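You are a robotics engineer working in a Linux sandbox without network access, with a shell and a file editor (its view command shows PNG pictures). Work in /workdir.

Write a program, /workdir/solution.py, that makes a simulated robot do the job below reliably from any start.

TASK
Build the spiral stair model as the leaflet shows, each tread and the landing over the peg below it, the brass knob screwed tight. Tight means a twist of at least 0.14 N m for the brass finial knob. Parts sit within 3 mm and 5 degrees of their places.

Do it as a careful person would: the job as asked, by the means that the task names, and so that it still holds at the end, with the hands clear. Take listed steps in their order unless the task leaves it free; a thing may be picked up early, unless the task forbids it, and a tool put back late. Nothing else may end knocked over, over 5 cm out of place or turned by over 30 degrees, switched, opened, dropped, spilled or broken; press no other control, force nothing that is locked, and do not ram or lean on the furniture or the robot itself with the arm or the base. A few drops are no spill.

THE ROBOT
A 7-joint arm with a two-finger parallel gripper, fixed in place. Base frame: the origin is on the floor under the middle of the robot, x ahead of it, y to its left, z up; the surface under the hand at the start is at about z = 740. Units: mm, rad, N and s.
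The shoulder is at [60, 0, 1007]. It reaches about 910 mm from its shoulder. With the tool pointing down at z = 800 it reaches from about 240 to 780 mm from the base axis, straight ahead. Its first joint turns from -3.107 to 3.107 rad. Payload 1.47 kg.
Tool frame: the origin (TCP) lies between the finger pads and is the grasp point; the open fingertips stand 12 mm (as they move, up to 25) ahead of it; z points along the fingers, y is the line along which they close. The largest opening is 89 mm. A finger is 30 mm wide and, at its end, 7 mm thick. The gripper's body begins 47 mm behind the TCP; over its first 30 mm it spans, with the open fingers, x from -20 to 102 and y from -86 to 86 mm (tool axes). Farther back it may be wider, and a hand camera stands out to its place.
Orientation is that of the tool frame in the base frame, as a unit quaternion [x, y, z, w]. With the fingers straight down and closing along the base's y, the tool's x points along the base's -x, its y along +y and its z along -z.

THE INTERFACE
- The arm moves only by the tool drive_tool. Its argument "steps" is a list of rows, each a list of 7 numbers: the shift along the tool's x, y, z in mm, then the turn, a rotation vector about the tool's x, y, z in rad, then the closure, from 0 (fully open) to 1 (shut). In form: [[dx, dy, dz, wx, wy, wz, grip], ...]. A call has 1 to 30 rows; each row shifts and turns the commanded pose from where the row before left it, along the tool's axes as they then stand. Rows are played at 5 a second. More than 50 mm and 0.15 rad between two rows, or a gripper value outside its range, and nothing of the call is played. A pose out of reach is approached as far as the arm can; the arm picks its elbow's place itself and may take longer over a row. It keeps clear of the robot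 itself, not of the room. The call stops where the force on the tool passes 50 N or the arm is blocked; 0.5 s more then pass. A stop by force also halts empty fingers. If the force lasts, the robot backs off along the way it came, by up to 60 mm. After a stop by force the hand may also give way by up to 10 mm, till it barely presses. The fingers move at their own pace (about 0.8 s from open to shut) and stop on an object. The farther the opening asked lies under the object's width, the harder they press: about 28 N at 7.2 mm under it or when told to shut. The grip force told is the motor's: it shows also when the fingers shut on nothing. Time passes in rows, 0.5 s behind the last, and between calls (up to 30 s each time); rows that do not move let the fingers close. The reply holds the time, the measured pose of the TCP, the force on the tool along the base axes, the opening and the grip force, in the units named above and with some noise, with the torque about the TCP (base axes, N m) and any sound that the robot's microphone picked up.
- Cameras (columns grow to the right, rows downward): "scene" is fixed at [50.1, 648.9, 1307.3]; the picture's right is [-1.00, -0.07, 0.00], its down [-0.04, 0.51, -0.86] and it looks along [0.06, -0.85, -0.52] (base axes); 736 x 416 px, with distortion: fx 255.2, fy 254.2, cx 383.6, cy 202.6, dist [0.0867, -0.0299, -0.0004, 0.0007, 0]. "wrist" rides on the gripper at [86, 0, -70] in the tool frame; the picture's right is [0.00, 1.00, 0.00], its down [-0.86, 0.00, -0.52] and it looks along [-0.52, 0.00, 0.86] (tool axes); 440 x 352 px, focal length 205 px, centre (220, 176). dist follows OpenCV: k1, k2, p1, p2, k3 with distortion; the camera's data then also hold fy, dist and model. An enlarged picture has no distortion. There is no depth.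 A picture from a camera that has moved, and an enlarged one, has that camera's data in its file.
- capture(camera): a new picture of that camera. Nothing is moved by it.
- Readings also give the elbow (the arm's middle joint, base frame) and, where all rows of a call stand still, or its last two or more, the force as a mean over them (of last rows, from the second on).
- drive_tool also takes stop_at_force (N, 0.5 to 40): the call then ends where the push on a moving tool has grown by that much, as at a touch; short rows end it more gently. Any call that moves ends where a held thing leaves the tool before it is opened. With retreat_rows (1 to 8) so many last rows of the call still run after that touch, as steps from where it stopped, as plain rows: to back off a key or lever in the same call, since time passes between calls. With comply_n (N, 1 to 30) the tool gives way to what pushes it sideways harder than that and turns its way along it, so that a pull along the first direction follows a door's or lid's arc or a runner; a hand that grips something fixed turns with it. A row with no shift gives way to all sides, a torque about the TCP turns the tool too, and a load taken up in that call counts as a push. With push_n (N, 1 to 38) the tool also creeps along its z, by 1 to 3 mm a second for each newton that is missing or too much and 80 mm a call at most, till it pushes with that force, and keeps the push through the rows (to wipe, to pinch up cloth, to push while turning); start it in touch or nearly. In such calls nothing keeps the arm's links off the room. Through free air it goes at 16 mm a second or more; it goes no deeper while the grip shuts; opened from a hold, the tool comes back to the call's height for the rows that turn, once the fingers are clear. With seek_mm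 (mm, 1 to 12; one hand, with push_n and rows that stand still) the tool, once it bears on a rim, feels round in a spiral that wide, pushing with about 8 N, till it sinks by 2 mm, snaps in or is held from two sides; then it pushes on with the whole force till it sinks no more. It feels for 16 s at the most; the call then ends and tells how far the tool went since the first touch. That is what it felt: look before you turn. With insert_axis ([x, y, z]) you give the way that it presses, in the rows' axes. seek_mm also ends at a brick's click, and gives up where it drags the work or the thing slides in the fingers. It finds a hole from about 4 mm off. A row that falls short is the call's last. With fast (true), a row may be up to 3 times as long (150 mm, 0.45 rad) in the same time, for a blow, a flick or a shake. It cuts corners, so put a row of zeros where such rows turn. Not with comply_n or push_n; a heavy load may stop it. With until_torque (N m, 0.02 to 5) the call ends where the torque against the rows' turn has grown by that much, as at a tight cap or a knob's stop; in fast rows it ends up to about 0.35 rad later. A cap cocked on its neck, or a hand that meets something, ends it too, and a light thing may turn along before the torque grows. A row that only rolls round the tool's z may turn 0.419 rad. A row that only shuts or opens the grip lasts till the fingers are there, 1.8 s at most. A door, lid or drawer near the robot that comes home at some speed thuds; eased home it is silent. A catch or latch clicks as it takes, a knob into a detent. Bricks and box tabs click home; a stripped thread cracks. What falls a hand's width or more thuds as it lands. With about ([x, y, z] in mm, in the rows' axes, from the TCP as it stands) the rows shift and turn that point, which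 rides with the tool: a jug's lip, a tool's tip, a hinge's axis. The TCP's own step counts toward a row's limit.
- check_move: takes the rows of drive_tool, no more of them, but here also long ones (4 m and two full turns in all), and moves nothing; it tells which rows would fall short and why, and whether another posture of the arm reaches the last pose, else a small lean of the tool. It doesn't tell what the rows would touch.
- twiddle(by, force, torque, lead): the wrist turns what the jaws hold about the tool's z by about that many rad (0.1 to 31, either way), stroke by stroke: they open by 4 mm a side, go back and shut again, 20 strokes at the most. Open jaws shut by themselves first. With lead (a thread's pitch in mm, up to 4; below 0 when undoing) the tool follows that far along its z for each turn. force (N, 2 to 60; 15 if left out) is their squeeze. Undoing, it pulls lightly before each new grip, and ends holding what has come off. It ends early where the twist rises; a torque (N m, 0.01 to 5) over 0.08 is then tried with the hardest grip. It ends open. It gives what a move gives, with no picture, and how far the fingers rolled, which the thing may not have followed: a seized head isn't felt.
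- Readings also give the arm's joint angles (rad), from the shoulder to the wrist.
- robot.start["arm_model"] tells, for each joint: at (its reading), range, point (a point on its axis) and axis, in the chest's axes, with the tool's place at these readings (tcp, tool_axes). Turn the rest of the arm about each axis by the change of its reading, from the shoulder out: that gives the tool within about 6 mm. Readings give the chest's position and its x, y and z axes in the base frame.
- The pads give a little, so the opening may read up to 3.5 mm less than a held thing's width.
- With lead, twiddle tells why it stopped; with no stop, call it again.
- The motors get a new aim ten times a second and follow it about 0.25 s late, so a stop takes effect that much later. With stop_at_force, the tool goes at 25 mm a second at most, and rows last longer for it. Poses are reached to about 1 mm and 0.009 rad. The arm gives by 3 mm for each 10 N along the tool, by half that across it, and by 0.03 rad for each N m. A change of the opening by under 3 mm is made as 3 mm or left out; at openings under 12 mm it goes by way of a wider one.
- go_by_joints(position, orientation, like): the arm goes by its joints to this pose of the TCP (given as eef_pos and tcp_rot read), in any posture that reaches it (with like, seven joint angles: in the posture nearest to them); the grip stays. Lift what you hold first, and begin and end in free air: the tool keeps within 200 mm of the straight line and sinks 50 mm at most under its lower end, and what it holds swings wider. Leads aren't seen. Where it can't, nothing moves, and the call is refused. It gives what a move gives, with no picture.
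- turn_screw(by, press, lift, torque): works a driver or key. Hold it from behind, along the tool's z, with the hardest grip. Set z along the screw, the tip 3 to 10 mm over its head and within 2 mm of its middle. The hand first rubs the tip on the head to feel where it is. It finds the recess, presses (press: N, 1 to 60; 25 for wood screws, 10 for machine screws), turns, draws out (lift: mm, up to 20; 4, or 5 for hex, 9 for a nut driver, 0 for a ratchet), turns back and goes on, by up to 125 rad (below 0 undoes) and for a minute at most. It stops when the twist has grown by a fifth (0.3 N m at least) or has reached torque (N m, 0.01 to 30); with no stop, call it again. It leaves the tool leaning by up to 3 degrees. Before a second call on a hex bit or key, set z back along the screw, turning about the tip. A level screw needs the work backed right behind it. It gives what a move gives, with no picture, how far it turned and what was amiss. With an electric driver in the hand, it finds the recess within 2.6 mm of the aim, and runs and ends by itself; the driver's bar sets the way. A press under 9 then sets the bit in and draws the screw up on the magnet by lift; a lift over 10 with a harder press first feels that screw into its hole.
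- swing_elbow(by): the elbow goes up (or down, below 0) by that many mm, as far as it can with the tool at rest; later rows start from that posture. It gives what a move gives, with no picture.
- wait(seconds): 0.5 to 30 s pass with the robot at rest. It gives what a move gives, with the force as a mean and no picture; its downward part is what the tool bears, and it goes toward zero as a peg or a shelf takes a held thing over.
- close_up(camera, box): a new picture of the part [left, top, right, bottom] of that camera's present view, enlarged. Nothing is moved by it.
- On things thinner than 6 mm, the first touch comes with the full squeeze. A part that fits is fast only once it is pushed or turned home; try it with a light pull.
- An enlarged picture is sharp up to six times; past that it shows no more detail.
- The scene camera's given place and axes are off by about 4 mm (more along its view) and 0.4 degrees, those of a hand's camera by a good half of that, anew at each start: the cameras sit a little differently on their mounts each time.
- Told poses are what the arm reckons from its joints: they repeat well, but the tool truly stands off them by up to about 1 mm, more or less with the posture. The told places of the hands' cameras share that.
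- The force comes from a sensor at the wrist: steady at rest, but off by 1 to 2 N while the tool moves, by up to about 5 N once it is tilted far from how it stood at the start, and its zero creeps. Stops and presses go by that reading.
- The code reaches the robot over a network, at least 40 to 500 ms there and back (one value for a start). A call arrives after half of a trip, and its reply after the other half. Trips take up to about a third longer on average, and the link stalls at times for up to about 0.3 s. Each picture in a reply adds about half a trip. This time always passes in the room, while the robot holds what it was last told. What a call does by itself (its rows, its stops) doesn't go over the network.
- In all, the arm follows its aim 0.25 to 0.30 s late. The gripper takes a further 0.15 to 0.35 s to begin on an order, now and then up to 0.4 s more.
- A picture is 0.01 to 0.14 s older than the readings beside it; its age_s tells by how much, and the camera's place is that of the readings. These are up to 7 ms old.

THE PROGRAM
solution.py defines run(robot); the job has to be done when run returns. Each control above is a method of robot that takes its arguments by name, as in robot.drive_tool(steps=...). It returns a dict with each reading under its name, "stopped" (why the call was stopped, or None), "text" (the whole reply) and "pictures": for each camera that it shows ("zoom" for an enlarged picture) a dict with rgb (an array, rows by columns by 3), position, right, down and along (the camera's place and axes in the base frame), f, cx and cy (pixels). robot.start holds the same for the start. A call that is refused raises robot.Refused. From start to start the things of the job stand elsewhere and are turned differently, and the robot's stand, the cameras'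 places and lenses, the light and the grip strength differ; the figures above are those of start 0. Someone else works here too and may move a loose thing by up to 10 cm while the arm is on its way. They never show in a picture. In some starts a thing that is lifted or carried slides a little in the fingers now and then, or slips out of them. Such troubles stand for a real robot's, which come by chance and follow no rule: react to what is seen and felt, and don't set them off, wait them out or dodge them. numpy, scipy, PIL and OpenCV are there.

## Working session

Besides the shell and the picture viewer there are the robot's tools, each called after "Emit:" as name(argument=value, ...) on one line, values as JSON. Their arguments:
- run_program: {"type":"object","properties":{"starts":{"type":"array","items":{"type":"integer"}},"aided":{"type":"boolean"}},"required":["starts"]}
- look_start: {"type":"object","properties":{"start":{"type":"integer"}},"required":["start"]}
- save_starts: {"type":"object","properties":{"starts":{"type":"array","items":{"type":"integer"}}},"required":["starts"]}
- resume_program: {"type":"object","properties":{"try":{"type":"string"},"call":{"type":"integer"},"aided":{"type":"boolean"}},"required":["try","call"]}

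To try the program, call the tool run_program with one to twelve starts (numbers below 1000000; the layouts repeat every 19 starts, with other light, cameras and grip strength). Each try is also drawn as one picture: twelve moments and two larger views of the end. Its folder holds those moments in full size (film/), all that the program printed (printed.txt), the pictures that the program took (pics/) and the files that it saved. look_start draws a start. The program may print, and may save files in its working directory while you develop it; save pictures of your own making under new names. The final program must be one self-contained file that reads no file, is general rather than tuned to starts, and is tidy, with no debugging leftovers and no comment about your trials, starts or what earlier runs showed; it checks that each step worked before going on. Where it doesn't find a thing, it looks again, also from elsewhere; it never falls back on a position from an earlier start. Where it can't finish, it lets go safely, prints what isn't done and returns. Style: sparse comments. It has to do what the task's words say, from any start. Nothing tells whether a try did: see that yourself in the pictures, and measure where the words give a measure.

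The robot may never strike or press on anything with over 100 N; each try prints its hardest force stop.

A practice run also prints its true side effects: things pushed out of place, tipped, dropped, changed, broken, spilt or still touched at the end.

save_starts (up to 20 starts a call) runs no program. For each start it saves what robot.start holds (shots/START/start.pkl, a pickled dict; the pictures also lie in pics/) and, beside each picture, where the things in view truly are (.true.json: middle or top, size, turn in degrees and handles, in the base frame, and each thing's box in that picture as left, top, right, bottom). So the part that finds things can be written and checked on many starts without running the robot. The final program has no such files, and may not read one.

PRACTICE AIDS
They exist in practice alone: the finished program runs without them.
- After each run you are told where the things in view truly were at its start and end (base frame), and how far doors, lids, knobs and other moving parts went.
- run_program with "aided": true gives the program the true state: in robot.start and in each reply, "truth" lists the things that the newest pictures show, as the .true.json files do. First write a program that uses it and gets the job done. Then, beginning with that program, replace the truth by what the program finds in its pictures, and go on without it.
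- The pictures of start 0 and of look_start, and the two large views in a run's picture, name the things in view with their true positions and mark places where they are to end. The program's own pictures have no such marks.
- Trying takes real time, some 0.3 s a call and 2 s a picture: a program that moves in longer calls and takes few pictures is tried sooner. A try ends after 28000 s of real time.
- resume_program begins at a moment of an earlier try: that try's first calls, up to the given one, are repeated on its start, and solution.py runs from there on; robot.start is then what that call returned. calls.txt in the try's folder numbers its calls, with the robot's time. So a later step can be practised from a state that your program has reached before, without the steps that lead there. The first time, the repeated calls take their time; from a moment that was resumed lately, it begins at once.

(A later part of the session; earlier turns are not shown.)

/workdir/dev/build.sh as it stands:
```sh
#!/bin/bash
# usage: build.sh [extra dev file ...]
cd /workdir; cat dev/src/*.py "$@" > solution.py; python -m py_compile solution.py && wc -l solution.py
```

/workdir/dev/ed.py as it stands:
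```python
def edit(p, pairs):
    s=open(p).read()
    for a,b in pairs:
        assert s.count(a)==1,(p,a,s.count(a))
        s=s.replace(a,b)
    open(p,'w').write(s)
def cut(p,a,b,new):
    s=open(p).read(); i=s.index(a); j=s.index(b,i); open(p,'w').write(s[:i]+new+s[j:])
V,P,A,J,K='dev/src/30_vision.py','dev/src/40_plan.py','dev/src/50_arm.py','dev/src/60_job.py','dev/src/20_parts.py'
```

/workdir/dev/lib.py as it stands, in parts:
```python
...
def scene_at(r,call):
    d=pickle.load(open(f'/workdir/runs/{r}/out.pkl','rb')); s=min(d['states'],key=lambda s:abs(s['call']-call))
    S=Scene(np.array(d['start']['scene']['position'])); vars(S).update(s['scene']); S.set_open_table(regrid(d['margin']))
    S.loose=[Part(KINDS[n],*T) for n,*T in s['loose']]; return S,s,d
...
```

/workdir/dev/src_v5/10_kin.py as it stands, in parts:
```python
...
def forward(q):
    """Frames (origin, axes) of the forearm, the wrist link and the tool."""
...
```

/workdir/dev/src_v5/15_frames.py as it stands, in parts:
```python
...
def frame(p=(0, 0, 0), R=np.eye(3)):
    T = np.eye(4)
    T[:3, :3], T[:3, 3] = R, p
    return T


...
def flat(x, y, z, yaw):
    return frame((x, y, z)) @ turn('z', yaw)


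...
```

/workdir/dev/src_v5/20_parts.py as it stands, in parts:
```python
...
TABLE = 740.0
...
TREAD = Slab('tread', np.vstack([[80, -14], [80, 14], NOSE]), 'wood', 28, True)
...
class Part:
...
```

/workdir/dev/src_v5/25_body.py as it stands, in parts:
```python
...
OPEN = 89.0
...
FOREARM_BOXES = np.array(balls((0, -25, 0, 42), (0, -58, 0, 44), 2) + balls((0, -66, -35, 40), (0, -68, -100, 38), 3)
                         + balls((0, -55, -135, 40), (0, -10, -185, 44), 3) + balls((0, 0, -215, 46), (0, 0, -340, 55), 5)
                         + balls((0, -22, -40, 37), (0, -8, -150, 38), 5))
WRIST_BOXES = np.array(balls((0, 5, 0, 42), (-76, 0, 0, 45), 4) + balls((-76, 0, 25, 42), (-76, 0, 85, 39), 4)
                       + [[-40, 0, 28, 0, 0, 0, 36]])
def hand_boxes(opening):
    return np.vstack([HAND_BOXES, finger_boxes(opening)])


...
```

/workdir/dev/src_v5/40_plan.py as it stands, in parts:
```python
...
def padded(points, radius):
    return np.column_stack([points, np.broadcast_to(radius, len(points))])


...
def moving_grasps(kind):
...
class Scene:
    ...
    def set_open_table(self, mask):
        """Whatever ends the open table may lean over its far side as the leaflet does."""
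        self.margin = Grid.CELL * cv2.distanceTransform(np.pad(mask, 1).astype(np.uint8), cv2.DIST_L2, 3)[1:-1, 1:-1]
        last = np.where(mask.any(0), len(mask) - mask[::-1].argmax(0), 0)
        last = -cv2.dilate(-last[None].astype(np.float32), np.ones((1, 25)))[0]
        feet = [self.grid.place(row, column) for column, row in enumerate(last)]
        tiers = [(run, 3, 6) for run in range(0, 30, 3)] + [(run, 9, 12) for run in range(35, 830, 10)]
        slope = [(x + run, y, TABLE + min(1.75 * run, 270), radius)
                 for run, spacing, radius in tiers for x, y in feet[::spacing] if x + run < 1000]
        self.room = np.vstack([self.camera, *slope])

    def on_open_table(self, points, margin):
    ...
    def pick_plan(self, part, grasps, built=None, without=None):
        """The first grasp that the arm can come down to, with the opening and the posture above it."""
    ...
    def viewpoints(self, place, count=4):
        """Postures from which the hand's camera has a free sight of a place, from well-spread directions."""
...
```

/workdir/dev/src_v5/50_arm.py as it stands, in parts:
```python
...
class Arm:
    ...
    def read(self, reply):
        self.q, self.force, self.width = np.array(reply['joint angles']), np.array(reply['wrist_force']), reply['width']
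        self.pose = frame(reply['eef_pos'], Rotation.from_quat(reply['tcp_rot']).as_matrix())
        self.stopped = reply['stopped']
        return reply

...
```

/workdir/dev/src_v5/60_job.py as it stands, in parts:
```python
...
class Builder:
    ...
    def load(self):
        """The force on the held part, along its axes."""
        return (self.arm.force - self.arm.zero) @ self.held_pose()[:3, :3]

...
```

View /workdir/pics/m.png

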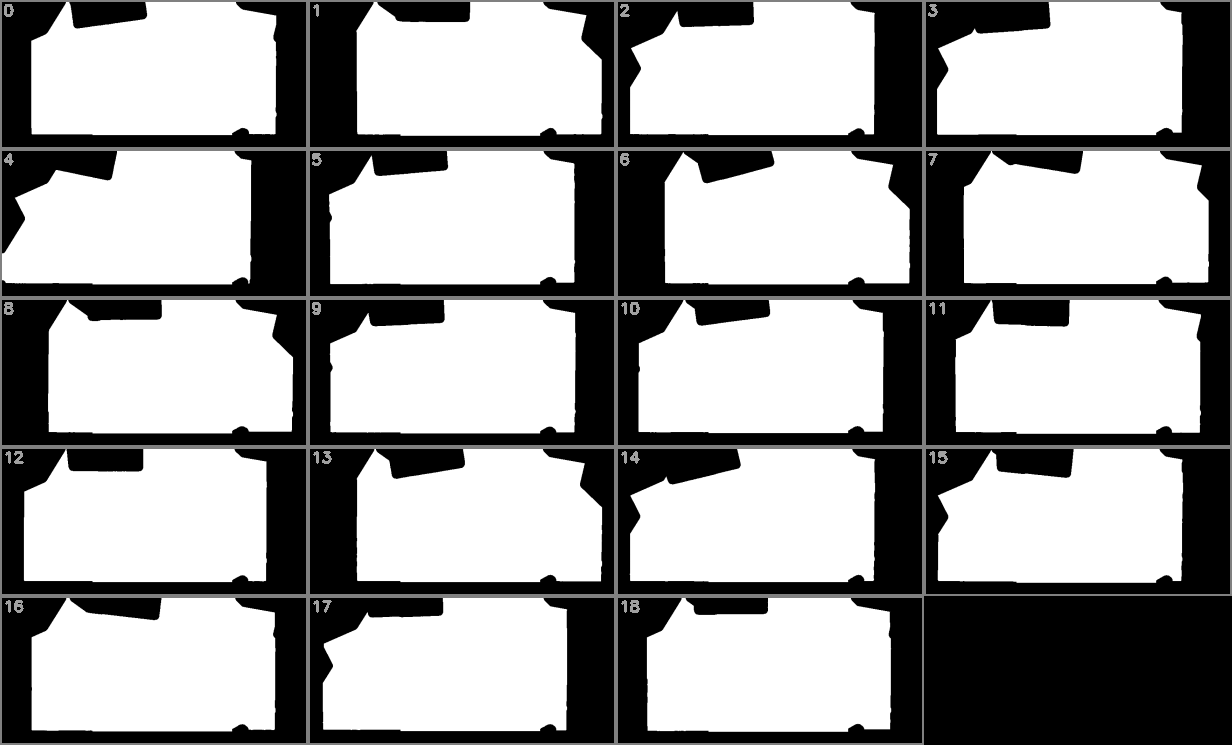

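View /workdir/pics/m2.png

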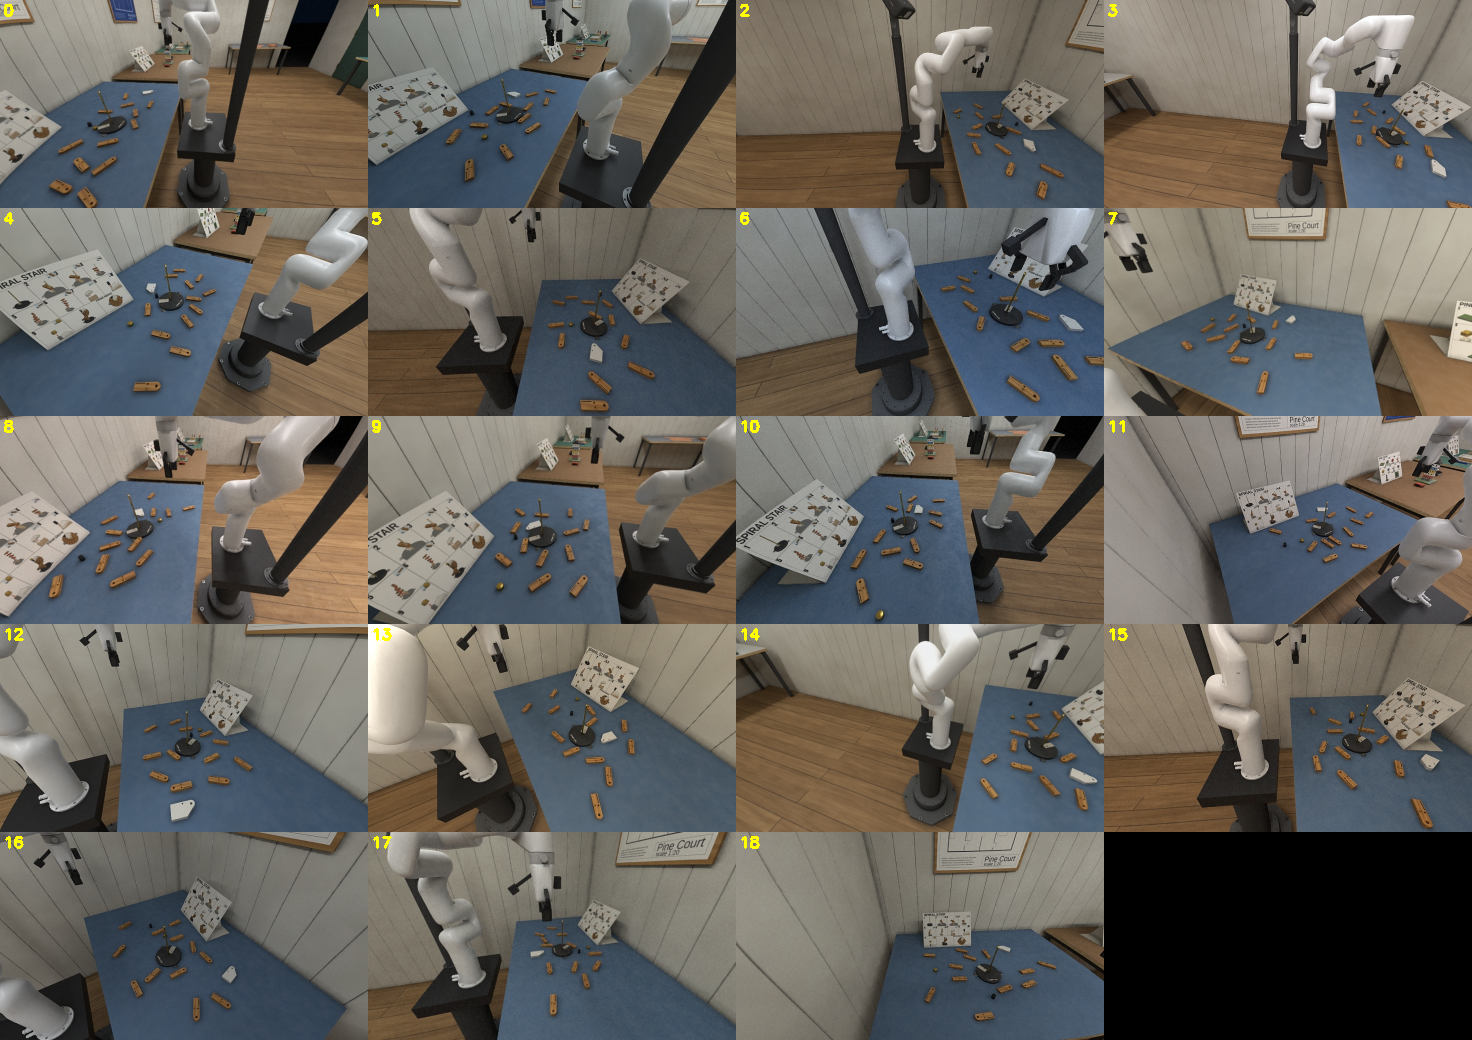

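```bash
cd /workdir && cat > dev/t_wall.py <<'E'
exec(open('dev/lib.py').read())
seen=pickle.load(open('/tmp/seen.pkl','rb'))
def reach_y(q):
    fore,wrist,tool=forward(q[None]); ys=[]
    for (o,A),B in ((fore,FOREARM_BOXES),(wrist,WRIST_BOXES),(tool,hand_boxes(OPEN))):
        c=o[0,1]+B[:,:3]@A[0,1]; e=B[:,3:6]@np.abs(A[0,1])+B[:,6]; ys+=[(c-e).min(),(c+e).max()]
    return min(ys),max(ys)
for L in (6,4):
    S,s,d=scene_at(seen[L].split('/')[1],70); y0=S.base[1,3]; S.loose=[]
    for dy in (350,450,550,620,670,-450,-620):
        row=[]
        for x in (300,450,600):
            t=time.time(); Q=S.viewpoints(np.array([x,y0+dy,760.]))
            r=[reach_y(q) for q in Q]
            p=Part(TREAD,flat(x,y0+dy,740,1.0)@frame(-TREAD.middle*[1,1,0])); S.loose=[p]
            plan=S.pick_plan(p,moving_grasps(TREAD)); S.loose=[]
            row.append((len(Q),round(max([max(b-y0,y0-a) for a,b in r] or [0])-700),plan is not None))
        print(L,dy,row)
E
python dev/t_wall.py
python - <<'E'
import sys; sys.path.insert(0,'dev')
from ed import *
edit(P,[('''        """Whatever ends the open table may lean over its far side as the leaflet does."""
''','''        """Whatever ends the open table may lean over its far side as the leaflet does; walls may flank its sides."""
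'''),('''        self.room = np.vstack([self.camera, *slope])
''','''        sides = self.grid.xy[0, mask.sum(0) > 25, 1][[0, -1]] + [-90, 90]
        walls = itertools.product(range(0, 1000, 25), sides, TABLE + np.arange(0, 650, 25))
        self.room = np.vstack([self.camera, slope, padded(list(walls), 20)])
''')])
E
echo; python dev/t_wall.py
```

```text
6 350 [(4, -161, True), (4, -161, True), (4, -161, True)]
6 450 [(4, -61, True), (4, -61, True), (4, -119, True)]
6 550 [(4, -63, True), (4, -63, True), (4, -63, True)]
6 620 [(4, 7, True), (4, -40, True), (4, -40, True)]
6 670 [(4, -38, False), (4, -39, True), (4, -38, True)]
6 -450 [(4, -119, True), (4, -119, True), (4, -119, False)]
6 -620 [(4, -40, True), (4, -54, True), (4, -88, False)]
4 350 [(4, -219, True), (4, -219, True), (4, -263, True)]
4 450 [(4, -163, True), (4, -163, True), (4, -163, True)]
4 550 [(4, -110, True), (4, -119, True), (3, -158, False)]
4 620 [(4, -88, True), (3, -88, False), (1, -157, False)]
4 670 [(4, -38, False), (2, -107, False), (0, -700, False)]
4 -450 [(4, -61, True), (4, -61, True), (4, -119, True)]
4 -620 [(4, -38, True), (4, -38, True), (4, -38, True)]

6 350 [(4, -161, True), (4, -161, True), (4, -161, True)]
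6 450 [(4, -61, True), (4, -61, True), (4, -119, True)]
6 550 [(4, -63, True), (4, -63, True), (4, -63, True)]
6 620 [(4, 7, True), (4, -40, True), (4, -40, True)]
6 670 [(4, -38, False), (4, -39, True), (4, -38, True)]
6 -450 [(4, -119, True), (4, -119, True), (4, -119, False)]
6 -620 [(4, -40, True), (4, -54, True), (4, -88, False)]
4 350 [(4, -219, True), (4, -219, True), (4, -263, True)]
4 450 [(4, -163, True), (4, -163, True), (4, -163, True)]
4 550 [(4, -110, True), (4, -119, True), (3, -158, False)]
4 620 [(4, -88, True), (3, -88, False), (1, -157, False)]
4 670 [(4, -38, False), (2, -107, False), (0, -700, False)]
4 -450 [(4, -61, True), (4, -61, True), (4, -119, True)]
4 -620 [(4, -38, True), (4, -38, True), (4, -38, True)]
```

```bash
cd /workdir && bash dev/build.sh && python dev/unused.py && diff dev/solution_v5.py solution.py
```

```text
1954 solution.py
closings {'up'}
stances {'closing'}
long lines []
blank runs []
1092c1092
<         """Whatever ends the open table may lean over its far side as the leaflet does."""
---
>         """Whatever ends the open table may lean over its far side as the leaflet does; walls may flank its sides."""
1100c1100,1102
<         self.room = np.vstack([self.camera, *slope])
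---
>         sides = self.grid.xy[0, mask.sum(0) > 25, 1][[0, -1]] + [-90, 90]
>         walls = itertools.product(range(0, 1000, 25), sides, TABLE + np.arange(0, 650, 25))
>         self.room = np.vstack([self.camera, slope, padded(list(walls), 20)])
```

Emit:
run_program(starts=[142,143,144,145,146,147,148,149,150,151,152,153])

```text
start 142: the program ran to its end; ended at 1241 s after 645 calls; force stops 0; side effects: none; picture: runs/057_start142/film.png
truly, at the start (base frame, mm): stair tread middle [454.0, 34.0, 751.0], turned -148.0 degrees; stair tread middle [444.0, 183.0, 751.0], turned 111.0 degrees; stair tread middle [382.0, 336.0, 751.0], turned 61.0 degrees; stair tread middle [374.0, -49.0, 751.0], turned 86.0 degrees; stair tread middle [562.0, 240.0, 751.0], turned 84.0 degrees; stair tread middle [670.0, -93.0, 751.0], turned -178.0 degrees; stair tread middle [536.0, 354.0, 751.0], turned 48.0 degrees; stair tread middle [823.0, -96.0, 751.0], turned 142.0 degrees; stair tread middle [737.0, 283.0, 751.0], turned 154.0 degrees; stair tread middle [780.0, 57.0, 751.0], turned 90.0 degrees; stair tread middle [676.0, 181.0, 751.0], turned 104.0 degrees; stair tread middle [487.0, -157.0, 751.0], turned -84.0 degrees; stair landing middle [686.0, 25.0, 747.0], turned -141.0 degrees; newel sleeve middle [745.0, 138.0, 754.0], turned 90.0 degrees; brass finial knob middle [684.0, 401.0, 750.0], turned 60.0 degrees
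truly, at the end (base frame, mm): stair tread middle [575.0, 113.0, 839.0], turned 155.0 degrees; stair tread middle [609.0, 133.0, 795.0], turned 83.0 degrees; stair tread middle [622.0, 71.0, 929.0], turned -60.0 degrees; stair tread middle [583.0, 75.0, 884.0], turned -132.0 degrees; stair tread middle [622.0, 128.0, 780.0], turned 59.0 degrees; stair tread middle [584.0, 125.0, 824.0], turned 130.0 degrees; stair tread middle [575.0, 86.0, 869.0], turned -157.0 degrees; stair tread middle [609.0, 67.0, 914.0], turned -84.0 degrees; stair tread middle [572.0, 100.0, 854.0], turned 179.0 degrees; stair tread middle [595.0, 131.0, 810.0], turned 107.0 degrees; stair tread middle [632.0, 119.0, 765.0], turned 35.0 degrees; stair tread middle [595.0, 68.0, 899.0], turned -108.0 degrees; stair landing middle [639.0, 90.0, 941.0], turned -37.0 degrees; newel sleeve middle [605.0, 100.0, 963.0], turned 163.0 degrees; brass finial knob middle [605.0, 100.0, 988.0], turned 159.0 degrees
Setback: the tread is no longer where it was.
The stair is built and its knob is tight.

start 143: the program ran to its end; ended at 1363 s after 658 calls; force stops 0; side effects: none; picture: runs/057_start143/film.png
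truly, at the start (base frame, mm): stair tread middle [418.0, 67.0, 751.0], turned 150.0 degrees; stair tread middle [412.0, -200.0, 751.0], turned 10.0 degrees; stair tread middle [504.0, 350.0, 751.0], turned -13.0 degrees; stair tread middle [618.0, -81.0, 751.0], turned 85.0 degrees; stair tread middle [766.0, 346.0, 751.0], turned 89.0 degrees; stair tread middle [429.0, -39.0, 751.0], turned 165.0 degrees; stair tread middle [517.0, 245.0, 751.0], turned -61.0 degrees; stair tread middle [727.0, 201.0, 751.0], turned 80.0 degrees; stair tread middle [630.0, 294.0, 751.0], turned -161.0 degrees; stair tread middle [625.0, -199.0, 751.0], turned -120.0 degrees; stair tread middle [683.0, 475.0, 751.0], turned 130.0 degrees; stair tread middle [745.0, -59.0, 751.0], turned 156.0 degrees; stair landing middle [549.0, -70.0, 747.0], turned 91.0 degrees; newel sleeve middle [697.0, 72.0, 754.0], turned -36.0 degrees; brass finial knob middle [581.0, 545.0, 750.0], turned 103.0 degrees
truly, at the end (base frame, mm): stair tread middle [609.0, 132.0, 795.0], turned 83.0 degrees; stair tread middle [622.0, 71.0, 929.0], turned -60.0 degrees; stair tread middle [583.0, 75.0, 884.0], turned -131.0 degrees; stair tread middle [622.0, 128.0, 780.0], turned 59.0 degrees; stair tread middle [595.0, 68.0, 899.0], turned -107.0 degrees; stair tread middle [575.0, 85.0, 869.0], turned -155.0 degrees; stair tread middle [631.0, 119.0, 765.0], turned 35.0 degrees; stair tread middle [595.0, 131.0, 810.0], turned 107.0 degrees; stair tread middle [584.0, 124.0, 824.0], turned 131.0 degrees; stair tread middle [609.0, 67.0, 914.0], turned -84.0 degrees; stair tread middle [575.0, 113.0, 839.0], turned 156.0 degrees; stair tread middle [572.0, 99.0, 854.0], turned -180.0 degrees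; stair landing middle [639.0, 90.0, 941.0], turned -37.0 degrees; newel sleeve middle [605.0, 100.0, 963.0], turned 37.0 degrees; brass finial knob middle [605.0, 100.0, 988.0], turned -176.0 degrees
Setback: the fingers did not close on the tread.
The stair is built and its knob is tight.

start 144: the program ran to its end; ended at 1319 s after 633 calls; force stops 0; side effects: none; picture: runs/057_start144/film.png
truly, at the start (base frame, mm): stair tread middle [471.0, 61.0, 751.0], turned 10.0 degrees; stair tread middle [525.0, -233.0, 751.0], turned 18.0 degrees; stair tread middle [513.0, 220.0, 751.0], turned 111.0 degrees; stair tread middle [352.0, -33.0, 751.0], turned 46.0 degrees; stair tread middle [775.0, 362.0, 751.0], turned -145.0 degrees; stair tread middle [661.0, -328.0, 751.0], turned -1.0 degrees; stair tread middle [726.0, 55.0, 751.0], turned 68.0 degrees; stair tread middle [528.0, -384.0, 751.0], turned -83.0 degrees; stair tread middle [481.0, 121.0, 751.0], turned -168.0 degrees; stair tread middle [481.0, -83.0, 751.0], turned -14.0 degrees; stair tread middle [382.0, 186.0, 751.0], turned 81.0 degrees; stair tread middle [698.0, -128.0, 751.0], turned 97.0 degrees; stair landing middle [797.0, -118.0, 747.0], turned 57.0 degrees; newel sleeve middle [618.0, 368.0, 754.0], turned -89.0 degrees; brass finial knob middle [592.0, 250.0, 750.0], turned 76.0 degrees
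truly, at the end (base frame, mm): stair tread middle [622.0, 78.0, 780.0], turned 59.0 degrees; stair tread middle [575.0, 36.0, 869.0], turned -157.0 degrees; stair tread middle [595.0, 81.0, 810.0], turned 108.0 degrees; stair tread middle [572.0, 50.0, 854.0], turned 180.0 degrees; stair tread middle [595.0, 18.0, 899.0], turned -108.0 degrees; stair tread middle [622.0, 21.0, 929.0], turned -60.0 degrees; stair tread middle [632.0, 69.0, 765.0], turned 35.0 degrees; stair tread middle [609.0, 17.0, 914.0], turned -84.0 degrees; stair tread middle [583.0, 25.0, 884.0], turned -132.0 degrees; stair tread middle [609.0, 82.0, 795.0], turned 83.0 degrees; stair tread middle [575.0, 63.0, 839.0], turned 156.0 degrees; stair tread middle [583.0, 74.0, 824.0], turned 132.0 degrees; stair landing middle [640.0, 41.0, 941.0], turned -36.0 degrees; newel sleeve middle [605.0, 50.0, 963.0], turned -22.0 degrees; brass finial knob middle [605.0, 50.0, 988.0], turned 179.0 degrees
Setback: the tread slipped out of the fingers.
The stair is built and its knob is tight.

start 145: the program ran to its end; ended at 1232 s after 663 calls; force stops 0; side effects: none; picture: runs/057_start145/film.png
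truly, at the start (base frame, mm): stair tread middle [809.0, 63.0, 751.0], turned -33.0 degrees; stair tread middle [490.0, -140.0, 751.0], turned -7.0 degrees; stair tread middle [395.0, 95.0, 751.0], turned -2.0 degrees; stair tread middle [508.0, 60.0, 751.0], turned 117.0 degrees; stair tread middle [764.0, 174.0, 751.0], turned 9.0 degrees; stair tread middle [824.0, -126.0, 751.0], turned -72.0 degrees; stair tread middle [613.0, 402.0, 751.0], turned -164.0 degrees; stair tread middle [410.0, -53.0, 751.0], turned 135.0 degrees; stair tread middle [657.0, 279.0, 751.0], turned 173.0 degrees; stair tread middle [693.0, -38.0, 751.0], turned 11.0 degrees; stair tread middle [421.0, 374.0, 751.0], turned 29.0 degrees; stair tread middle [659.0, -171.0, 751.0], turned 151.0 degrees; stair landing middle [469.0, -232.0, 747.0], turned 172.0 degrees; newel sleeve middle [663.0, 192.0, 754.0], turned -38.0 degrees; brass finial knob middle [744.0, 232.0, 750.0], turned 7.0 degrees
truly, at the end (base frame, mm): stair tread middle [609.0, 67.0, 914.0], turned -83.0 degrees; stair tread middle [572.0, 99.0, 854.0], turned -179.0 degrees; stair tread middle [583.0, 124.0, 824.0], turned 131.0 degrees; stair tread middle [632.0, 119.0, 765.0], turned 35.0 degrees; stair tread middle [596.0, 131.0, 809.0], turned 107.0 degrees; stair tread middle [622.0, 71.0, 929.0], turned -59.0 degrees; stair tread middle [583.0, 75.0, 884.0], turned -131.0 degrees; stair tread middle [575.0, 113.0, 839.0], turned 156.0 degrees; stair tread middle [609.0, 132.0, 795.0], turned 83.0 degrees; stair tread middle [622.0, 128.0, 780.0], turned 58.0 degrees; stair tread middle [595.0, 68.0, 899.0], turned -107.0 degrees; stair tread middle [575.0, 85.0, 869.0], turned -155.0 degrees; stair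 landing middle [640.0, 91.0, 941.0], turned -36.0 degrees; newel sleeve middle [605.0, 100.0, 963.0], turned -60.0 degrees; brass finial knob middle [605.0, 100.0, 988.0], turned 99.0 degrees
Setback: the fingers did not close on the knob.
The stair is built and its knob is tight.

start 146: the program ran to its end; ended at 1105 s after 623 calls; force stops 0; side effects: none; picture: runs/057_start146/film.png
truly, at the start (base frame, mm): stair tread middle [780.0, 105.0, 751.0], turned -99.0 degrees; stair tread middle [798.0, -243.0, 751.0], turned -134.0 degrees; stair tread middle [717.0, 9.0, 751.0], turned 16.0 degrees; stair tread middle [493.0, -120.0, 751.0], turned 176.0 degrees; stair tread middle [472.0, 7.0, 751.0], turned -76.0 degrees; stair tread middle [876.0, -111.0, 751.0], turned 48.0 degrees; stair tread middle [401.0, 334.0, 751.0], turned 38.0 degrees; stair tread middle [572.0, -222.0, 751.0], turned 155.0 degrees; stair tread middle [562.0, 229.0, 751.0], turned 16.0 degrees; stair tread middle [447.0, -397.0, 751.0], turned 67.0 degrees; stair tread middle [643.0, 398.0, 751.0], turned -141.0 degrees; stair tread middle [577.0, -321.0, 751.0], turned 55.0 degrees; stair landing middle [725.0, -133.0, 747.0], turned -7.0 degrees; newel sleeve middle [646.0, 135.0, 754.0], turned 90.0 degrees; brass finial knob middle [764.0, 251.0, 750.0], turned -66.0 degrees
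truly, at the end (base frame, mm): stair tread middle [575.0, -37.0, 839.0], turned 156.0 degrees; stair tread middle [583.0, -75.0, 884.0], turned -132.0 degrees; stair tread middle [632.0, -31.0, 765.0], turned 35.0 degrees; stair tread middle [622.0, -22.0, 780.0], turned 59.0 degrees; stair tread middle [609.0, -18.0, 795.0], turned 83.0 degrees; stair tread middle [583.0, -26.0, 824.0], turned 131.0 degrees; stair tread middle [609.0, -83.0, 914.0], turned -83.0 degrees; stair tread middle [595.0, -19.0, 810.0], turned 107.0 degrees; stair tread middle [575.0, -64.0, 869.0], turned -156.0 degrees; stair tread middle [595.0, -82.0, 899.0], turned -107.0 degrees; stair tread middle [622.0, -79.0, 929.0], turned -60.0 degrees; stair tread middle [572.0, -51.0, 854.0], turned -180.0 degrees; stair landing middle [639.0, -60.0, 941.0], turned -37.0 degrees; newel sleeve middle [605.0, -50.0, 963.0], turned 149.0 degrees; brass finial knob middle [605.0, -50.0, 988.0], turned 30.0 degrees
The stair is built and its knob is tight.

start 147: the program ran to its end; ended at 1238 s after 670 calls; force stops 0; side effects: none; picture: runs/057_start147/film.png
truly, at the start (base frame, mm): stair tread middle [468.0, 117.0, 751.0], turned -96.0 degrees; stair tread middle [723.0, 117.0, 751.0], turned 44.0 degrees; stair tread middle [501.0, 232.0, 751.0], turned -6.0 degrees; stair tread middle [353.0, -206.0, 751.0], turned -46.0 degrees; stair tread middle [593.0, 452.0, 751.0], turned 32.0 degrees; stair tread middle [720.0, -116.0, 751.0], turned 84.0 degrees; stair tread middle [677.0, 275.0, 751.0], turned -138.0 degrees; stair tread middle [348.0, -33.0, 751.0], turned -129.0 degrees; stair tread middle [745.0, 511.0, 751.0], turned 102.0 degrees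; stair tread middle [497.0, -29.0, 751.0], turned 3.0 degrees; stair tread middle [581.0, 348.0, 751.0], turned -63.0 degrees; stair tread middle [605.0, -92.0, 751.0], turned -57.0 degrees; stair landing middle [758.0, 7.0, 747.0], turned 160.0 degrees; newel sleeve middle [591.0, 609.0, 754.0], turned -25.0 degrees; brass finial knob middle [468.0, 393.0, 750.0], turned -123.0 degrees
truly, at the end (base frame, mm): stair tread middle [622.0, 178.0, 780.0], turned 59.0 degrees; stair tread middle [632.0, 169.0, 765.0], turned 35.0 degrees; stair tread middle [583.0, 174.0, 824.0], turned 131.0 degrees; stair tread middle [622.0, 121.0, 929.0], turned -59.0 degrees; stair tread middle [609.0, 117.0, 914.0], turned -84.0 degrees; stair tread middle [575.0, 136.0, 869.0], turned -156.0 degrees; stair tread middle [572.0, 149.0, 854.0], turned -180.0 degrees; stair tread middle [595.0, 118.0, 899.0], turned -108.0 degrees; stair tread middle [583.0, 125.0, 884.0], turned -132.0 degrees; stair tread middle [595.0, 181.0, 810.0], turned 107.0 degrees; stair tread middle [609.0, 183.0, 795.0], turned 83.0 degrees; stair tread middle [575.0, 163.0, 839.0], turned 156.0 degrees; stair landing middle [640.0, 141.0, 941.0], turned -36.0 degrees; newel sleeve middle [605.0, 150.0, 963.0], turned 41.0 degrees; brass finial knob middle [605.0, 150.0, 988.0], turned -28.0 degrees
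Setback: the tread is no longer where it was.
Setback: the tread is no longer where it was.
The stair is built and its knob is tight.

start 148: the program ran to its end; ended at 1546 s after 756 calls; force stops 0; side effects: none; picture: runs/057_start148/film.png
truly, at the start (base frame, mm): stair tread middle [409.0, 122.0, 751.0], turned 65.0 degrees; stair tread middle [722.0, -37.0, 751.0], turned 64.0 degrees; stair tread middle [698.0, 464.0, 751.0], turned 69.0 degrees; stair tread middle [353.0, 10.0, 751.0], turned -90.0 degrees; stair tread middle [517.0, 269.0, 751.0], turned 176.0 degrees; stair tread middle [502.0, 74.0, 751.0], turned 115.0 degrees; stair tread middle [416.0, 547.0, 751.0], turned 94.0 degrees; stair tread middle [463.0, -82.0, 751.0], turned -63.0 degrees; stair tread middle [714.0, 271.0, 751.0], turned -24.0 degrees; stair tread middle [764.0, 172.0, 751.0], turned -144.0 degrees; stair tread middle [547.0, 382.0, 751.0], turned 134.0 degrees; stair tread middle [675.0, -228.0, 751.0], turned 75.0 degrees; stair landing middle [882.0, -2.0, 747.0], turned 34.0 degrees; newel sleeve middle [654.0, 378.0, 754.0], turned 155.0 degrees; brass finial knob middle [776.0, 474.0, 750.0], turned -93.0 degrees
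truly, at the end (base frame, mm): stair tread middle [632.0, 169.0, 765.0], turned 35.0 degrees; stair tread middle [609.0, 183.0, 795.0], turned 83.0 degrees; stair tread middle [583.0, 174.0, 824.0], turned 131.0 degrees; stair tread middle [575.0, 137.0, 869.0], turned -156.0 degrees; stair tread middle [622.0, 178.0, 780.0], turned 60.0 degrees; stair tread middle [595.0, 118.0, 899.0], turned -108.0 degrees; stair tread middle [622.0, 121.0, 929.0], turned -60.0 degrees; stair tread middle [575.0, 163.0, 839.0], turned 155.0 degrees; stair tread middle [572.0, 150.0, 854.0], turned -180.0 degrees; stair tread middle [583.0, 125.0, 884.0], turned -133.0 degrees; stair tread middle [595.0, 181.0, 810.0], turned 108.0 degrees; stair tread middle [608.0, 117.0, 914.0], turned -84.0 degrees; stair landing middle [639.0, 141.0, 941.0], turned -37.0 degrees; newel sleeve middle [605.0, 150.0, 963.0], turned -128.0 degrees; brass finial knob middle [605.0, 150.0, 988.0], turned 7.0 degrees; leaflet middle [946.0, 292.0, 873.0], turned -96.0 degrees
Setback: the tread slipped out of the fingers.
Setback: the tread slipped out of the fingers.
Setback: the tread slipped out of the fingers.
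Setback: the tread slipped out of the fingers.
The stair is built and its knob is tight.

start 149: the program ran to its end; ended at 1221 s after 702 calls; force stops 0; side effects: none; picture: runs/057_start149/film.png
truly, at the start (base frame, mm): stair tread middle [373.0, 250.0, 751.0], turned -143.0 degrees; stair tread middle [784.0, -86.0, 751.0], turned 94.0 degrees; stair tread middle [639.0, 280.0, 751.0], turned 3.0 degrees; stair tread middle [594.0, -86.0, 751.0], turned 177.0 degrees; stair tread middle [378.0, -44.0, 751.0], turned -86.0 degrees; stair tread middle [472.0, -22.0, 751.0], turned 18.0 degrees; stair tread middle [470.0, 476.0, 751.0], turned 18.0 degrees; stair tread middle [569.0, -291.0, 751.0], turned 55.0 degrees; stair tread middle [767.0, 27.0, 751.0], turned 64.0 degrees; stair tread middle [718.0, 155.0, 751.0], turned -7.0 degrees; stair tread middle [791.0, 305.0, 751.0], turned -178.0 degrees; stair tread middle [686.0, -326.0, 751.0], turned 111.0 degrees; stair landing middle [827.0, -248.0, 747.0], turned -167.0 degrees; newel sleeve middle [621.0, 366.0, 754.0], turned 178.0 degrees; brass finial knob middle [663.0, 218.0, 750.0], turned 159.0 degrees
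truly, at the end (base frame, mm): stair tread middle [609.0, 17.0, 914.0], turned -84.0 degrees; stair tread middle [610.0, 83.0, 795.0], turned 83.0 degrees; stair tread middle [596.0, 81.0, 810.0], turned 106.0 degrees; stair tread middle [575.0, 37.0, 869.0], turned -156.0 degrees; stair tread middle [575.0, 63.0, 839.0], turned 155.0 degrees; stair tread middle [622.0, 78.0, 780.0], turned 59.0 degrees; stair tread middle [622.0, 21.0, 929.0], turned -61.0 degrees; stair tread middle [582.0, 26.0, 884.0], turned -132.0 degrees; stair tread middle [583.0, 75.0, 824.0], turned 131.0 degrees; stair tread middle [632.0, 69.0, 765.0], turned 35.0 degrees; stair tread middle [572.0, 50.0, 854.0], turned 180.0 degrees; stair tread middle [595.0, 19.0, 899.0], turned -108.0 degrees; stair landing middle [639.0, 40.0, 941.0], turned -37.0 degrees; newel sleeve middle [605.0, 50.0, 963.0], turned -105.0 degrees; brass finial knob middle [605.0, 50.0, 988.0], turned -115.0 degrees
Setback: the tread slipped out of the fingers.
Setback: the tread slipped out of the fingers.
Setback: the tread slipped out of the fingers.
The stair is built and its knob is tight.

start 150: the program ran to its end; ended at 1656 s after 903 calls; force stops 0; side effects: none; picture: runs/057_start150/film.png
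truly, at the start (base frame, mm): stair tread middle [819.0, 51.0, 751.0], turned -6.0 degrees; stair tread middle [689.0, 197.0, 751.0], turned -59.0 degrees; stair tread middle [464.0, 437.0, 751.0], turned -39.0 degrees; stair tread middle [636.0, -51.0, 751.0], turned 60.0 degrees; stair tread middle [599.0, 553.0, 751.0], turned 159.0 degrees; stair tread middle [773.0, -71.0, 751.0], turned 42.0 degrees; stair tread middle [502.0, 237.0, 751.0], turned -12.0 degrees; stair tread middle [480.0, -26.0, 751.0], turned 87.0 degrees; stair tread middle [492.0, 325.0, 751.0], turned -75.0 degrees; stair tread middle [460.0, -263.0, 751.0], turned 79.0 degrees; stair tread middle [663.0, 392.0, 751.0], turned -8.0 degrees; stair tread middle [656.0, -169.0, 751.0], turned 77.0 degrees; stair landing middle [421.0, 141.0, 747.0], turned 179.0 degrees; newel sleeve middle [718.0, 97.0, 754.0], turned 79.0 degrees; brass finial knob middle [809.0, 135.0, 750.0], turned 96.0 degrees
truly, at the end (base frame, mm): stair tread middle [575.0, 164.0, 839.0], turned 155.0 degrees; stair tread middle [622.0, 178.0, 780.0], turned 58.0 degrees; stair tread middle [572.0, 150.0, 854.0], turned 178.0 degrees; stair tread middle [632.0, 169.0, 765.0], turned 35.0 degrees; stair tread middle [583.0, 125.0, 884.0], turned -133.0 degrees; stair tread middle [609.0, 117.0, 914.0], turned -84.0 degrees; stair tread middle [595.0, 118.0, 899.0], turned -109.0 degrees; stair tread middle [596.0, 181.0, 809.0], turned 106.0 degrees; stair tread middle [610.0, 183.0, 795.0], turned 82.0 degrees; stair tread middle [622.0, 121.0, 929.0], turned -60.0 degrees; stair tread middle [584.0, 175.0, 824.0], turned 131.0 degrees; stair tread middle [575.0, 137.0, 869.0], turned -157.0 degrees;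 stair landing middle [639.0, 140.0, 941.0], turned -38.0 degrees; newel sleeve middle [605.0, 150.0, 963.0], turned 130.0 degrees; brass finial knob middle [605.0, 150.0, 988.0], turned -176.0 degrees
Setback: the tread slipped out of the fingers.
Setback: the tread slipped out of the fingers.
Setback: the tread slipped out of the fingers.
Setback: the sleeve is no longer where it was.
Setback: the landing slipped out of the fingers.
Setback: the landing slipped out of the fingers.
The stair is built and its knob is tight.

start 151: the program ran to its end; ended at 1217 s after 709 calls; force stops 0; side effects: none; picture: runs/057_start151/film.png
truly, at the start (base frame, mm): stair tread middle [671.0, 255.0, 751.0], turned -105.0 degrees; stair tread middle [486.0, 5.0, 751.0], turned 105.0 degrees; stair tread middle [345.0, 197.0, 751.0], turned -85.0 degrees; stair tread middle [606.0, -218.0, 751.0], turned 97.0 degrees; stair tread middle [568.0, 256.0, 751.0], turned 87.0 degrees; stair tread middle [754.0, 124.0, 751.0], turned -122.0 degrees; stair tread middle [474.0, 457.0, 751.0], turned 148.0 degrees; stair tread middle [654.0, -390.0, 751.0], turned -126.0 degrees; stair tread middle [838.0, 164.0, 751.0], turned -114.0 degrees; stair tread middle [510.0, -156.0, 751.0], turned -73.0 degrees; stair tread middle [799.0, 440.0, 751.0], turned -98.0 degrees; stair tread middle [789.0, -22.0, 751.0], turned -178.0 degrees; stair landing middle [848.0, -195.0, 747.0], turned -131.0 degrees; newel sleeve middle [441.0, 100.0, 754.0], turned 95.0 degrees; brass finial knob middle [650.0, 407.0, 750.0], turned -79.0 degrees
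truly, at the end (base frame, mm): stair tread middle [596.0, 81.0, 810.0], turned 107.0 degrees; stair tread middle [632.0, 70.0, 765.0], turned 35.0 degrees; stair tread middle [583.0, 25.0, 884.0], turned -131.0 degrees; stair tread middle [575.0, 36.0, 869.0], turned -155.0 degrees; stair tread middle [572.0, 49.0, 854.0], turned -179.0 degrees; stair tread middle [622.0, 78.0, 780.0], turned 59.0 degrees; stair tread middle [595.0, 19.0, 899.0], turned -108.0 degrees; stair tread middle [609.0, 17.0, 914.0], turned -84.0 degrees; stair tread middle [575.0, 63.0, 839.0], turned 157.0 degrees; stair tread middle [583.0, 74.0, 824.0], turned 132.0 degrees; stair tread middle [622.0, 21.0, 929.0], turned -60.0 degrees; stair tread middle [610.0, 83.0, 795.0], turned 82.0 degrees; stair landing middle [639.0, 40.0, 941.0], turned -37.0 degrees; newel sleeve middle [605.0, 50.0, 963.0], turned 137.0 degrees; brass finial knob middle [605.0, 50.0, 988.0], turned 2.0 degrees
Setback: the fingertips did not find the tread.
Setback: the tread slipped out of the fingers.
Setback: the tread slipped out of the fingers.
Setback: the tread slipped out of the fingers.
Setback: the tread slipped out of the fingers.
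Setback: the tread slipped out of the fingers.
The stair is built and its knob is tight.

start 152: the program ran to its end; ended at 1281 s after 715 calls; force stops 0; side effects: none; picture: runs/057_start152/film.png
truly, at the start (base frame, mm): stair tread middle [539.0, 191.0, 751.0], turned 22.0 degrees; stair tread middle [518.0, -79.0, 751.0], turned 118.0 degrees; stair tread middle [711.0, 226.0, 751.0], turned -124.0 degrees; stair tread middle [454.0, -202.0, 751.0], turned 92.0 degrees; stair tread middle [449.0, 443.0, 751.0], turned -29.0 degrees; stair tread middle [471.0, 39.0, 751.0], turned 125.0 degrees; stair tread middle [470.0, 317.0, 751.0], turned 56.0 degrees; stair tread middle [738.0, -82.0, 751.0], turned 2.0 degrees; stair tread middle [580.0, 413.0, 751.0], turned -14.0 degrees; stair tread middle [715.0, -315.0, 751.0], turned -70.0 degrees; stair tread middle [580.0, 318.0, 751.0], turned 151.0 degrees; stair tread middle [627.0, -180.0, 751.0], turned 31.0 degrees; stair landing middle [547.0, -407.0, 747.0], turned 24.0 degrees; newel sleeve middle [740.0, 63.0, 754.0], turned -36.0 degrees; brass finial knob middle [687.0, 88.0, 750.0], turned 20.0 degrees
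truly, at the end (base frame, mm): stair tread middle [632.0, 69.0, 765.0], turned 35.0 degrees; stair tread middle [622.0, 78.0, 780.0], turned 59.0 degrees; stair tread middle [595.0, 81.0, 809.0], turned 107.0 degrees; stair tread middle [572.0, 49.0, 854.0], turned 180.0 degrees; stair tread middle [622.0, 21.0, 929.0], turned -60.0 degrees; stair tread middle [609.0, 82.0, 795.0], turned 83.0 degrees; stair tread middle [575.0, 36.0, 869.0], turned -156.0 degrees; stair tread middle [583.0, 25.0, 884.0], turned -132.0 degrees; stair tread middle [595.0, 18.0, 899.0], turned -108.0 degrees; stair tread middle [609.0, 17.0, 914.0], turned -84.0 degrees; stair tread middle [575.0, 63.0, 839.0], turned 156.0 degrees; stair tread middle [583.0, 74.0, 824.0], turned 132.0 degrees; stair landing middle [640.0, 41.0, 941.0], turned -36.0 degrees; newel sleeve middle [605.0, 50.0, 963.0], turned 125.0 degrees; brass finial knob middle [605.0, 50.0, 988.0], turned 125.0 degrees
Setback: the tread slipped out of the fingers.
Setback: the tread slipped out of the fingers.
The stair is built and its knob is tight.

start 153: the program ran to its end; ended at 1707 s after 768 calls; force stops 0; side effects: none; picture: runs/057_start153/film.png
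truly, at the start (base frame, mm): stair tread middle [742.0, 203.0, 751.0], turned -61.0 degrees; stair tread middle [702.0, -127.0, 751.0], turned 177.0 degrees; stair tread middle [501.0, -51.0, 751.0], turned -98.0 degrees; stair tread middle [500.0, -422.0, 751.0], turned -1.0 degrees; stair tread middle [693.0, 94.0, 751.0], turned 16.0 degrees; stair tread middle [463.0, -272.0, 751.0], turned 105.0 degrees; stair tread middle [516.0, 303.0, 751.0], turned 141.0 degrees; stair tread middle [613.0, -321.0, 751.0], turned 52.0 degrees; stair tread middle [439.0, 183.0, 751.0], turned 154.0 degrees; stair tread middle [546.0, -168.0, 751.0], turned 90.0 degrees; stair tread middle [407.0, 4.0, 751.0], turned -110.0 degrees; stair tread middle [733.0, -45.0, 751.0], turned 91.0 degrees; stair landing middle [745.0, -270.0, 747.0], turned 169.0 degrees; newel sleeve middle [821.0, 30.0, 754.0], turned 119.0 degrees; brass finial knob middle [597.0, 152.0, 750.0], turned 145.0 degrees
truly, at the end (base frame, mm): stair tread middle [575.0, -64.0, 869.0], turned -156.0 degrees; stair tread middle [596.0, -19.0, 810.0], turned 107.0 degrees; stair tread middle [609.0, -83.0, 914.0], turned -83.0 degrees; stair tread middle [595.0, -82.0, 899.0], turned -107.0 degrees; stair tread middle [622.0, -79.0, 929.0], turned -60.0 degrees; stair tread middle [583.0, -26.0, 824.0], turned 131.0 degrees; stair tread middle [583.0, -75.0, 884.0], turned -132.0 degrees; stair tread middle [575.0, -37.0, 839.0], turned 155.0 degrees; stair tread middle [572.0, -51.0, 854.0], turned 180.0 degrees; stair tread middle [609.0, -18.0, 795.0], turned 83.0 degrees; stair tread middle [622.0, -22.0, 780.0], turned 59.0 degrees; stair landing middle [639.0, -59.0, 941.0], turned -36.0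 degrees; newel sleeve middle [605.0, -50.0, 963.0], turned -176.0 degrees; brass finial knob middle [605.0, -50.0, 988.0], turned -113.0 degrees
Setback: the tread is no longer where it was.
Setback: the tread slipped out of the fingers.
Setback: the tread slipped out of the fingers.
Setback: the tread slipped out of the fingers.
The stair is built and its knob is tight.
```

View /workdir/runs/057_start150/film.png

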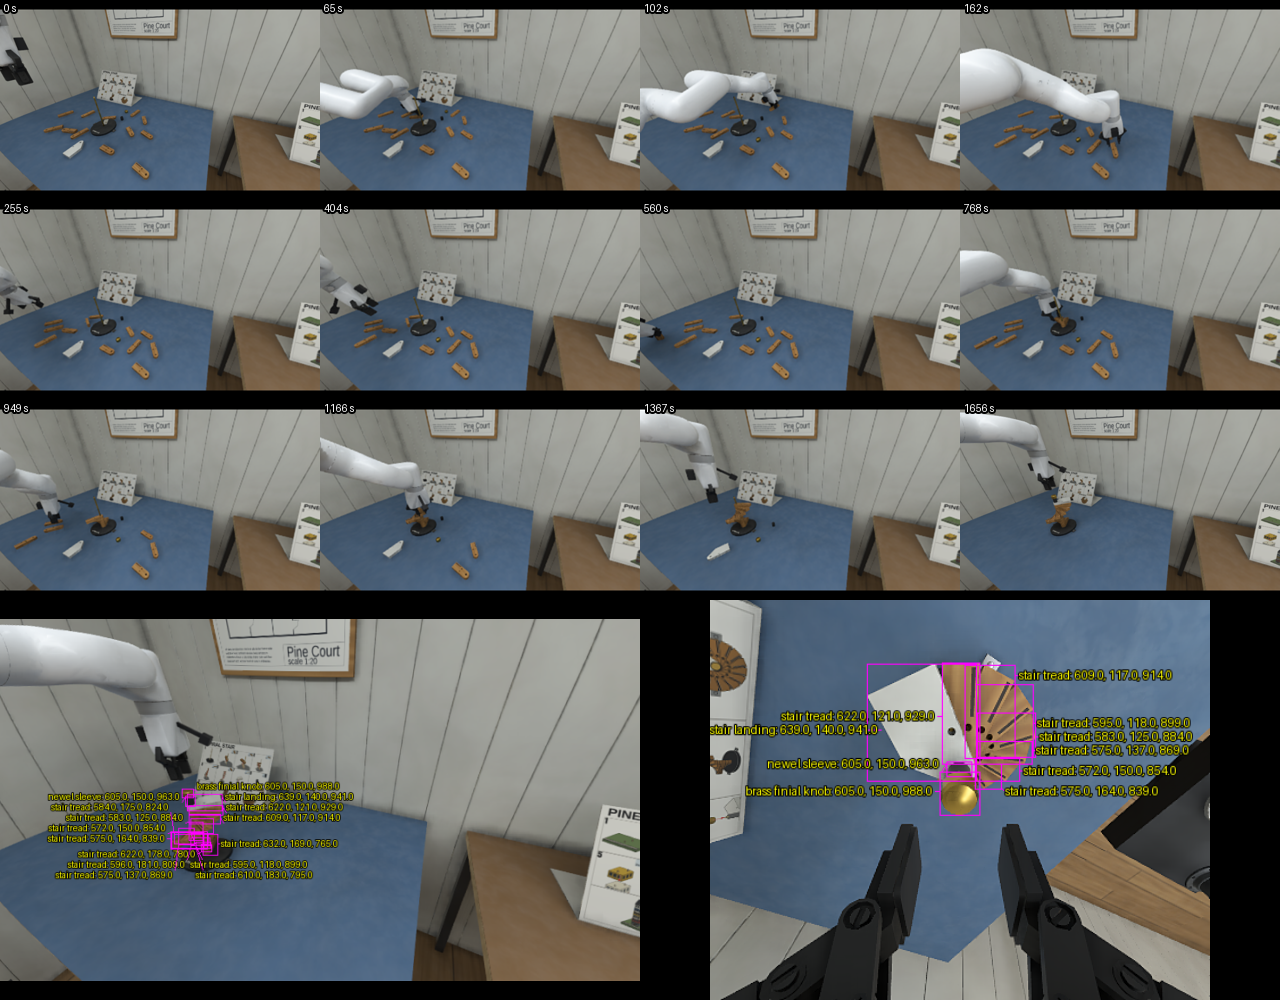

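```bash
cd /workdir && cmp solution.py runs/057_start153/solution.py && echo same; cp -r dev/src dev/src_v6; grep -h "twiddle" runs/04[0-9]_*/trace.txt runs/052*/trace.txt 2>/dev/null | grep -i torque | tail -3 | cut -c1-220; grep -n "^TIGHT\|TIGHT *[,=]" solution.py | head; grep -c slipped runs/057_*/printed.txt; cat runs/057_*/printed.txt | sort | uniq -c; grep -n "#" solution.py | cut -c1-170; head -16 solution.py
```

```text
same
    # twiddle @1255: the twist at the wrist rose to the torque asked for F=[-0.2, -0.6, 1.5] w=40.9 z=1006.4 1.902
    # twiddle @1175: the twist at the wrist rose to the torque asked for F=[0.1, -0.1, 0.0] w=39.2 z=1007.1 1.99
    # twiddle @1077: the twist at the wrist rose to the torque asked for F=[-0.5, -0.7, -0.3] w=39.2 z=1007.6 2.007
150:THREAD_PITCH, TIGHT = 1.25, 0.14
runs/057_start142/printed.txt:0
runs/057_start143/printed.txt:0
runs/057_start144/printed.txt:1
runs/057_start145/printed.txt:0
runs/057_start146/printed.txt:0
runs/057_start147/printed.txt:0
runs/057_start148/printed.txt:4
runs/057_start149/printed.txt:3
runs/057_start150/printed.txt:5
runs/057_start151/printed.txt:5
runs/057_start152/printed.txt:2
runs/057_start153/printed.txt:3
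      1 Setback: the fingers did not close on the knob.
      1 Setback: the fingers did not close on the tread.
      1 Setback: the fingertips did not find the tread.
      2 Setback: the landing slipped out of the fingers.
      1 Setback: the sleeve is no longer where it was.
      4 Setback: the tread is no longer where it was.
     21 Setback: the tread slipped out of the fingers.
     12 The stair is built and its knob is tight.
17:# ---- Geometry and the arm's kinematics
141:# ---- The kit (mm). A part's frame lies at the bottom of its post hole, with x along the part.
297:# The overhanging stack rolls forward round the post as it grows and is clamped, so each part is set back by that much.
333:# ---- The robot's shape, as rounded boxes: rows of centre, half size and rounding.
396:# ---- Seeing
703:    if kind is KNOB:  # its outline tells little of its tilt, and its facets may stand any way
810:# ---- Planning
860:    dead_ends = []  # postures that the arm could not get to
1281:# ---- Moving
1303:                row = np.append(move[:3, 3].round(1), rotvec(move).round(3))  # the robot takes no finer steps
1345:# ---- The job
1388:    # Looking
1507:    # Handling loose parts
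1622:    # Building
"""Builds the spiral stair model: twelve treads, the landing, the sleeve and the knob."""
import copy
import itertools

import cv2
import numpy as np
from scipy.ndimage import gaussian_filter
from scipy.sparse.csgraph import dijkstra
from scipy.spatial import cKDTree
from scipy.spatial.transform import Rotation


class Trouble(Exception):
    """A step did not work out."""
```

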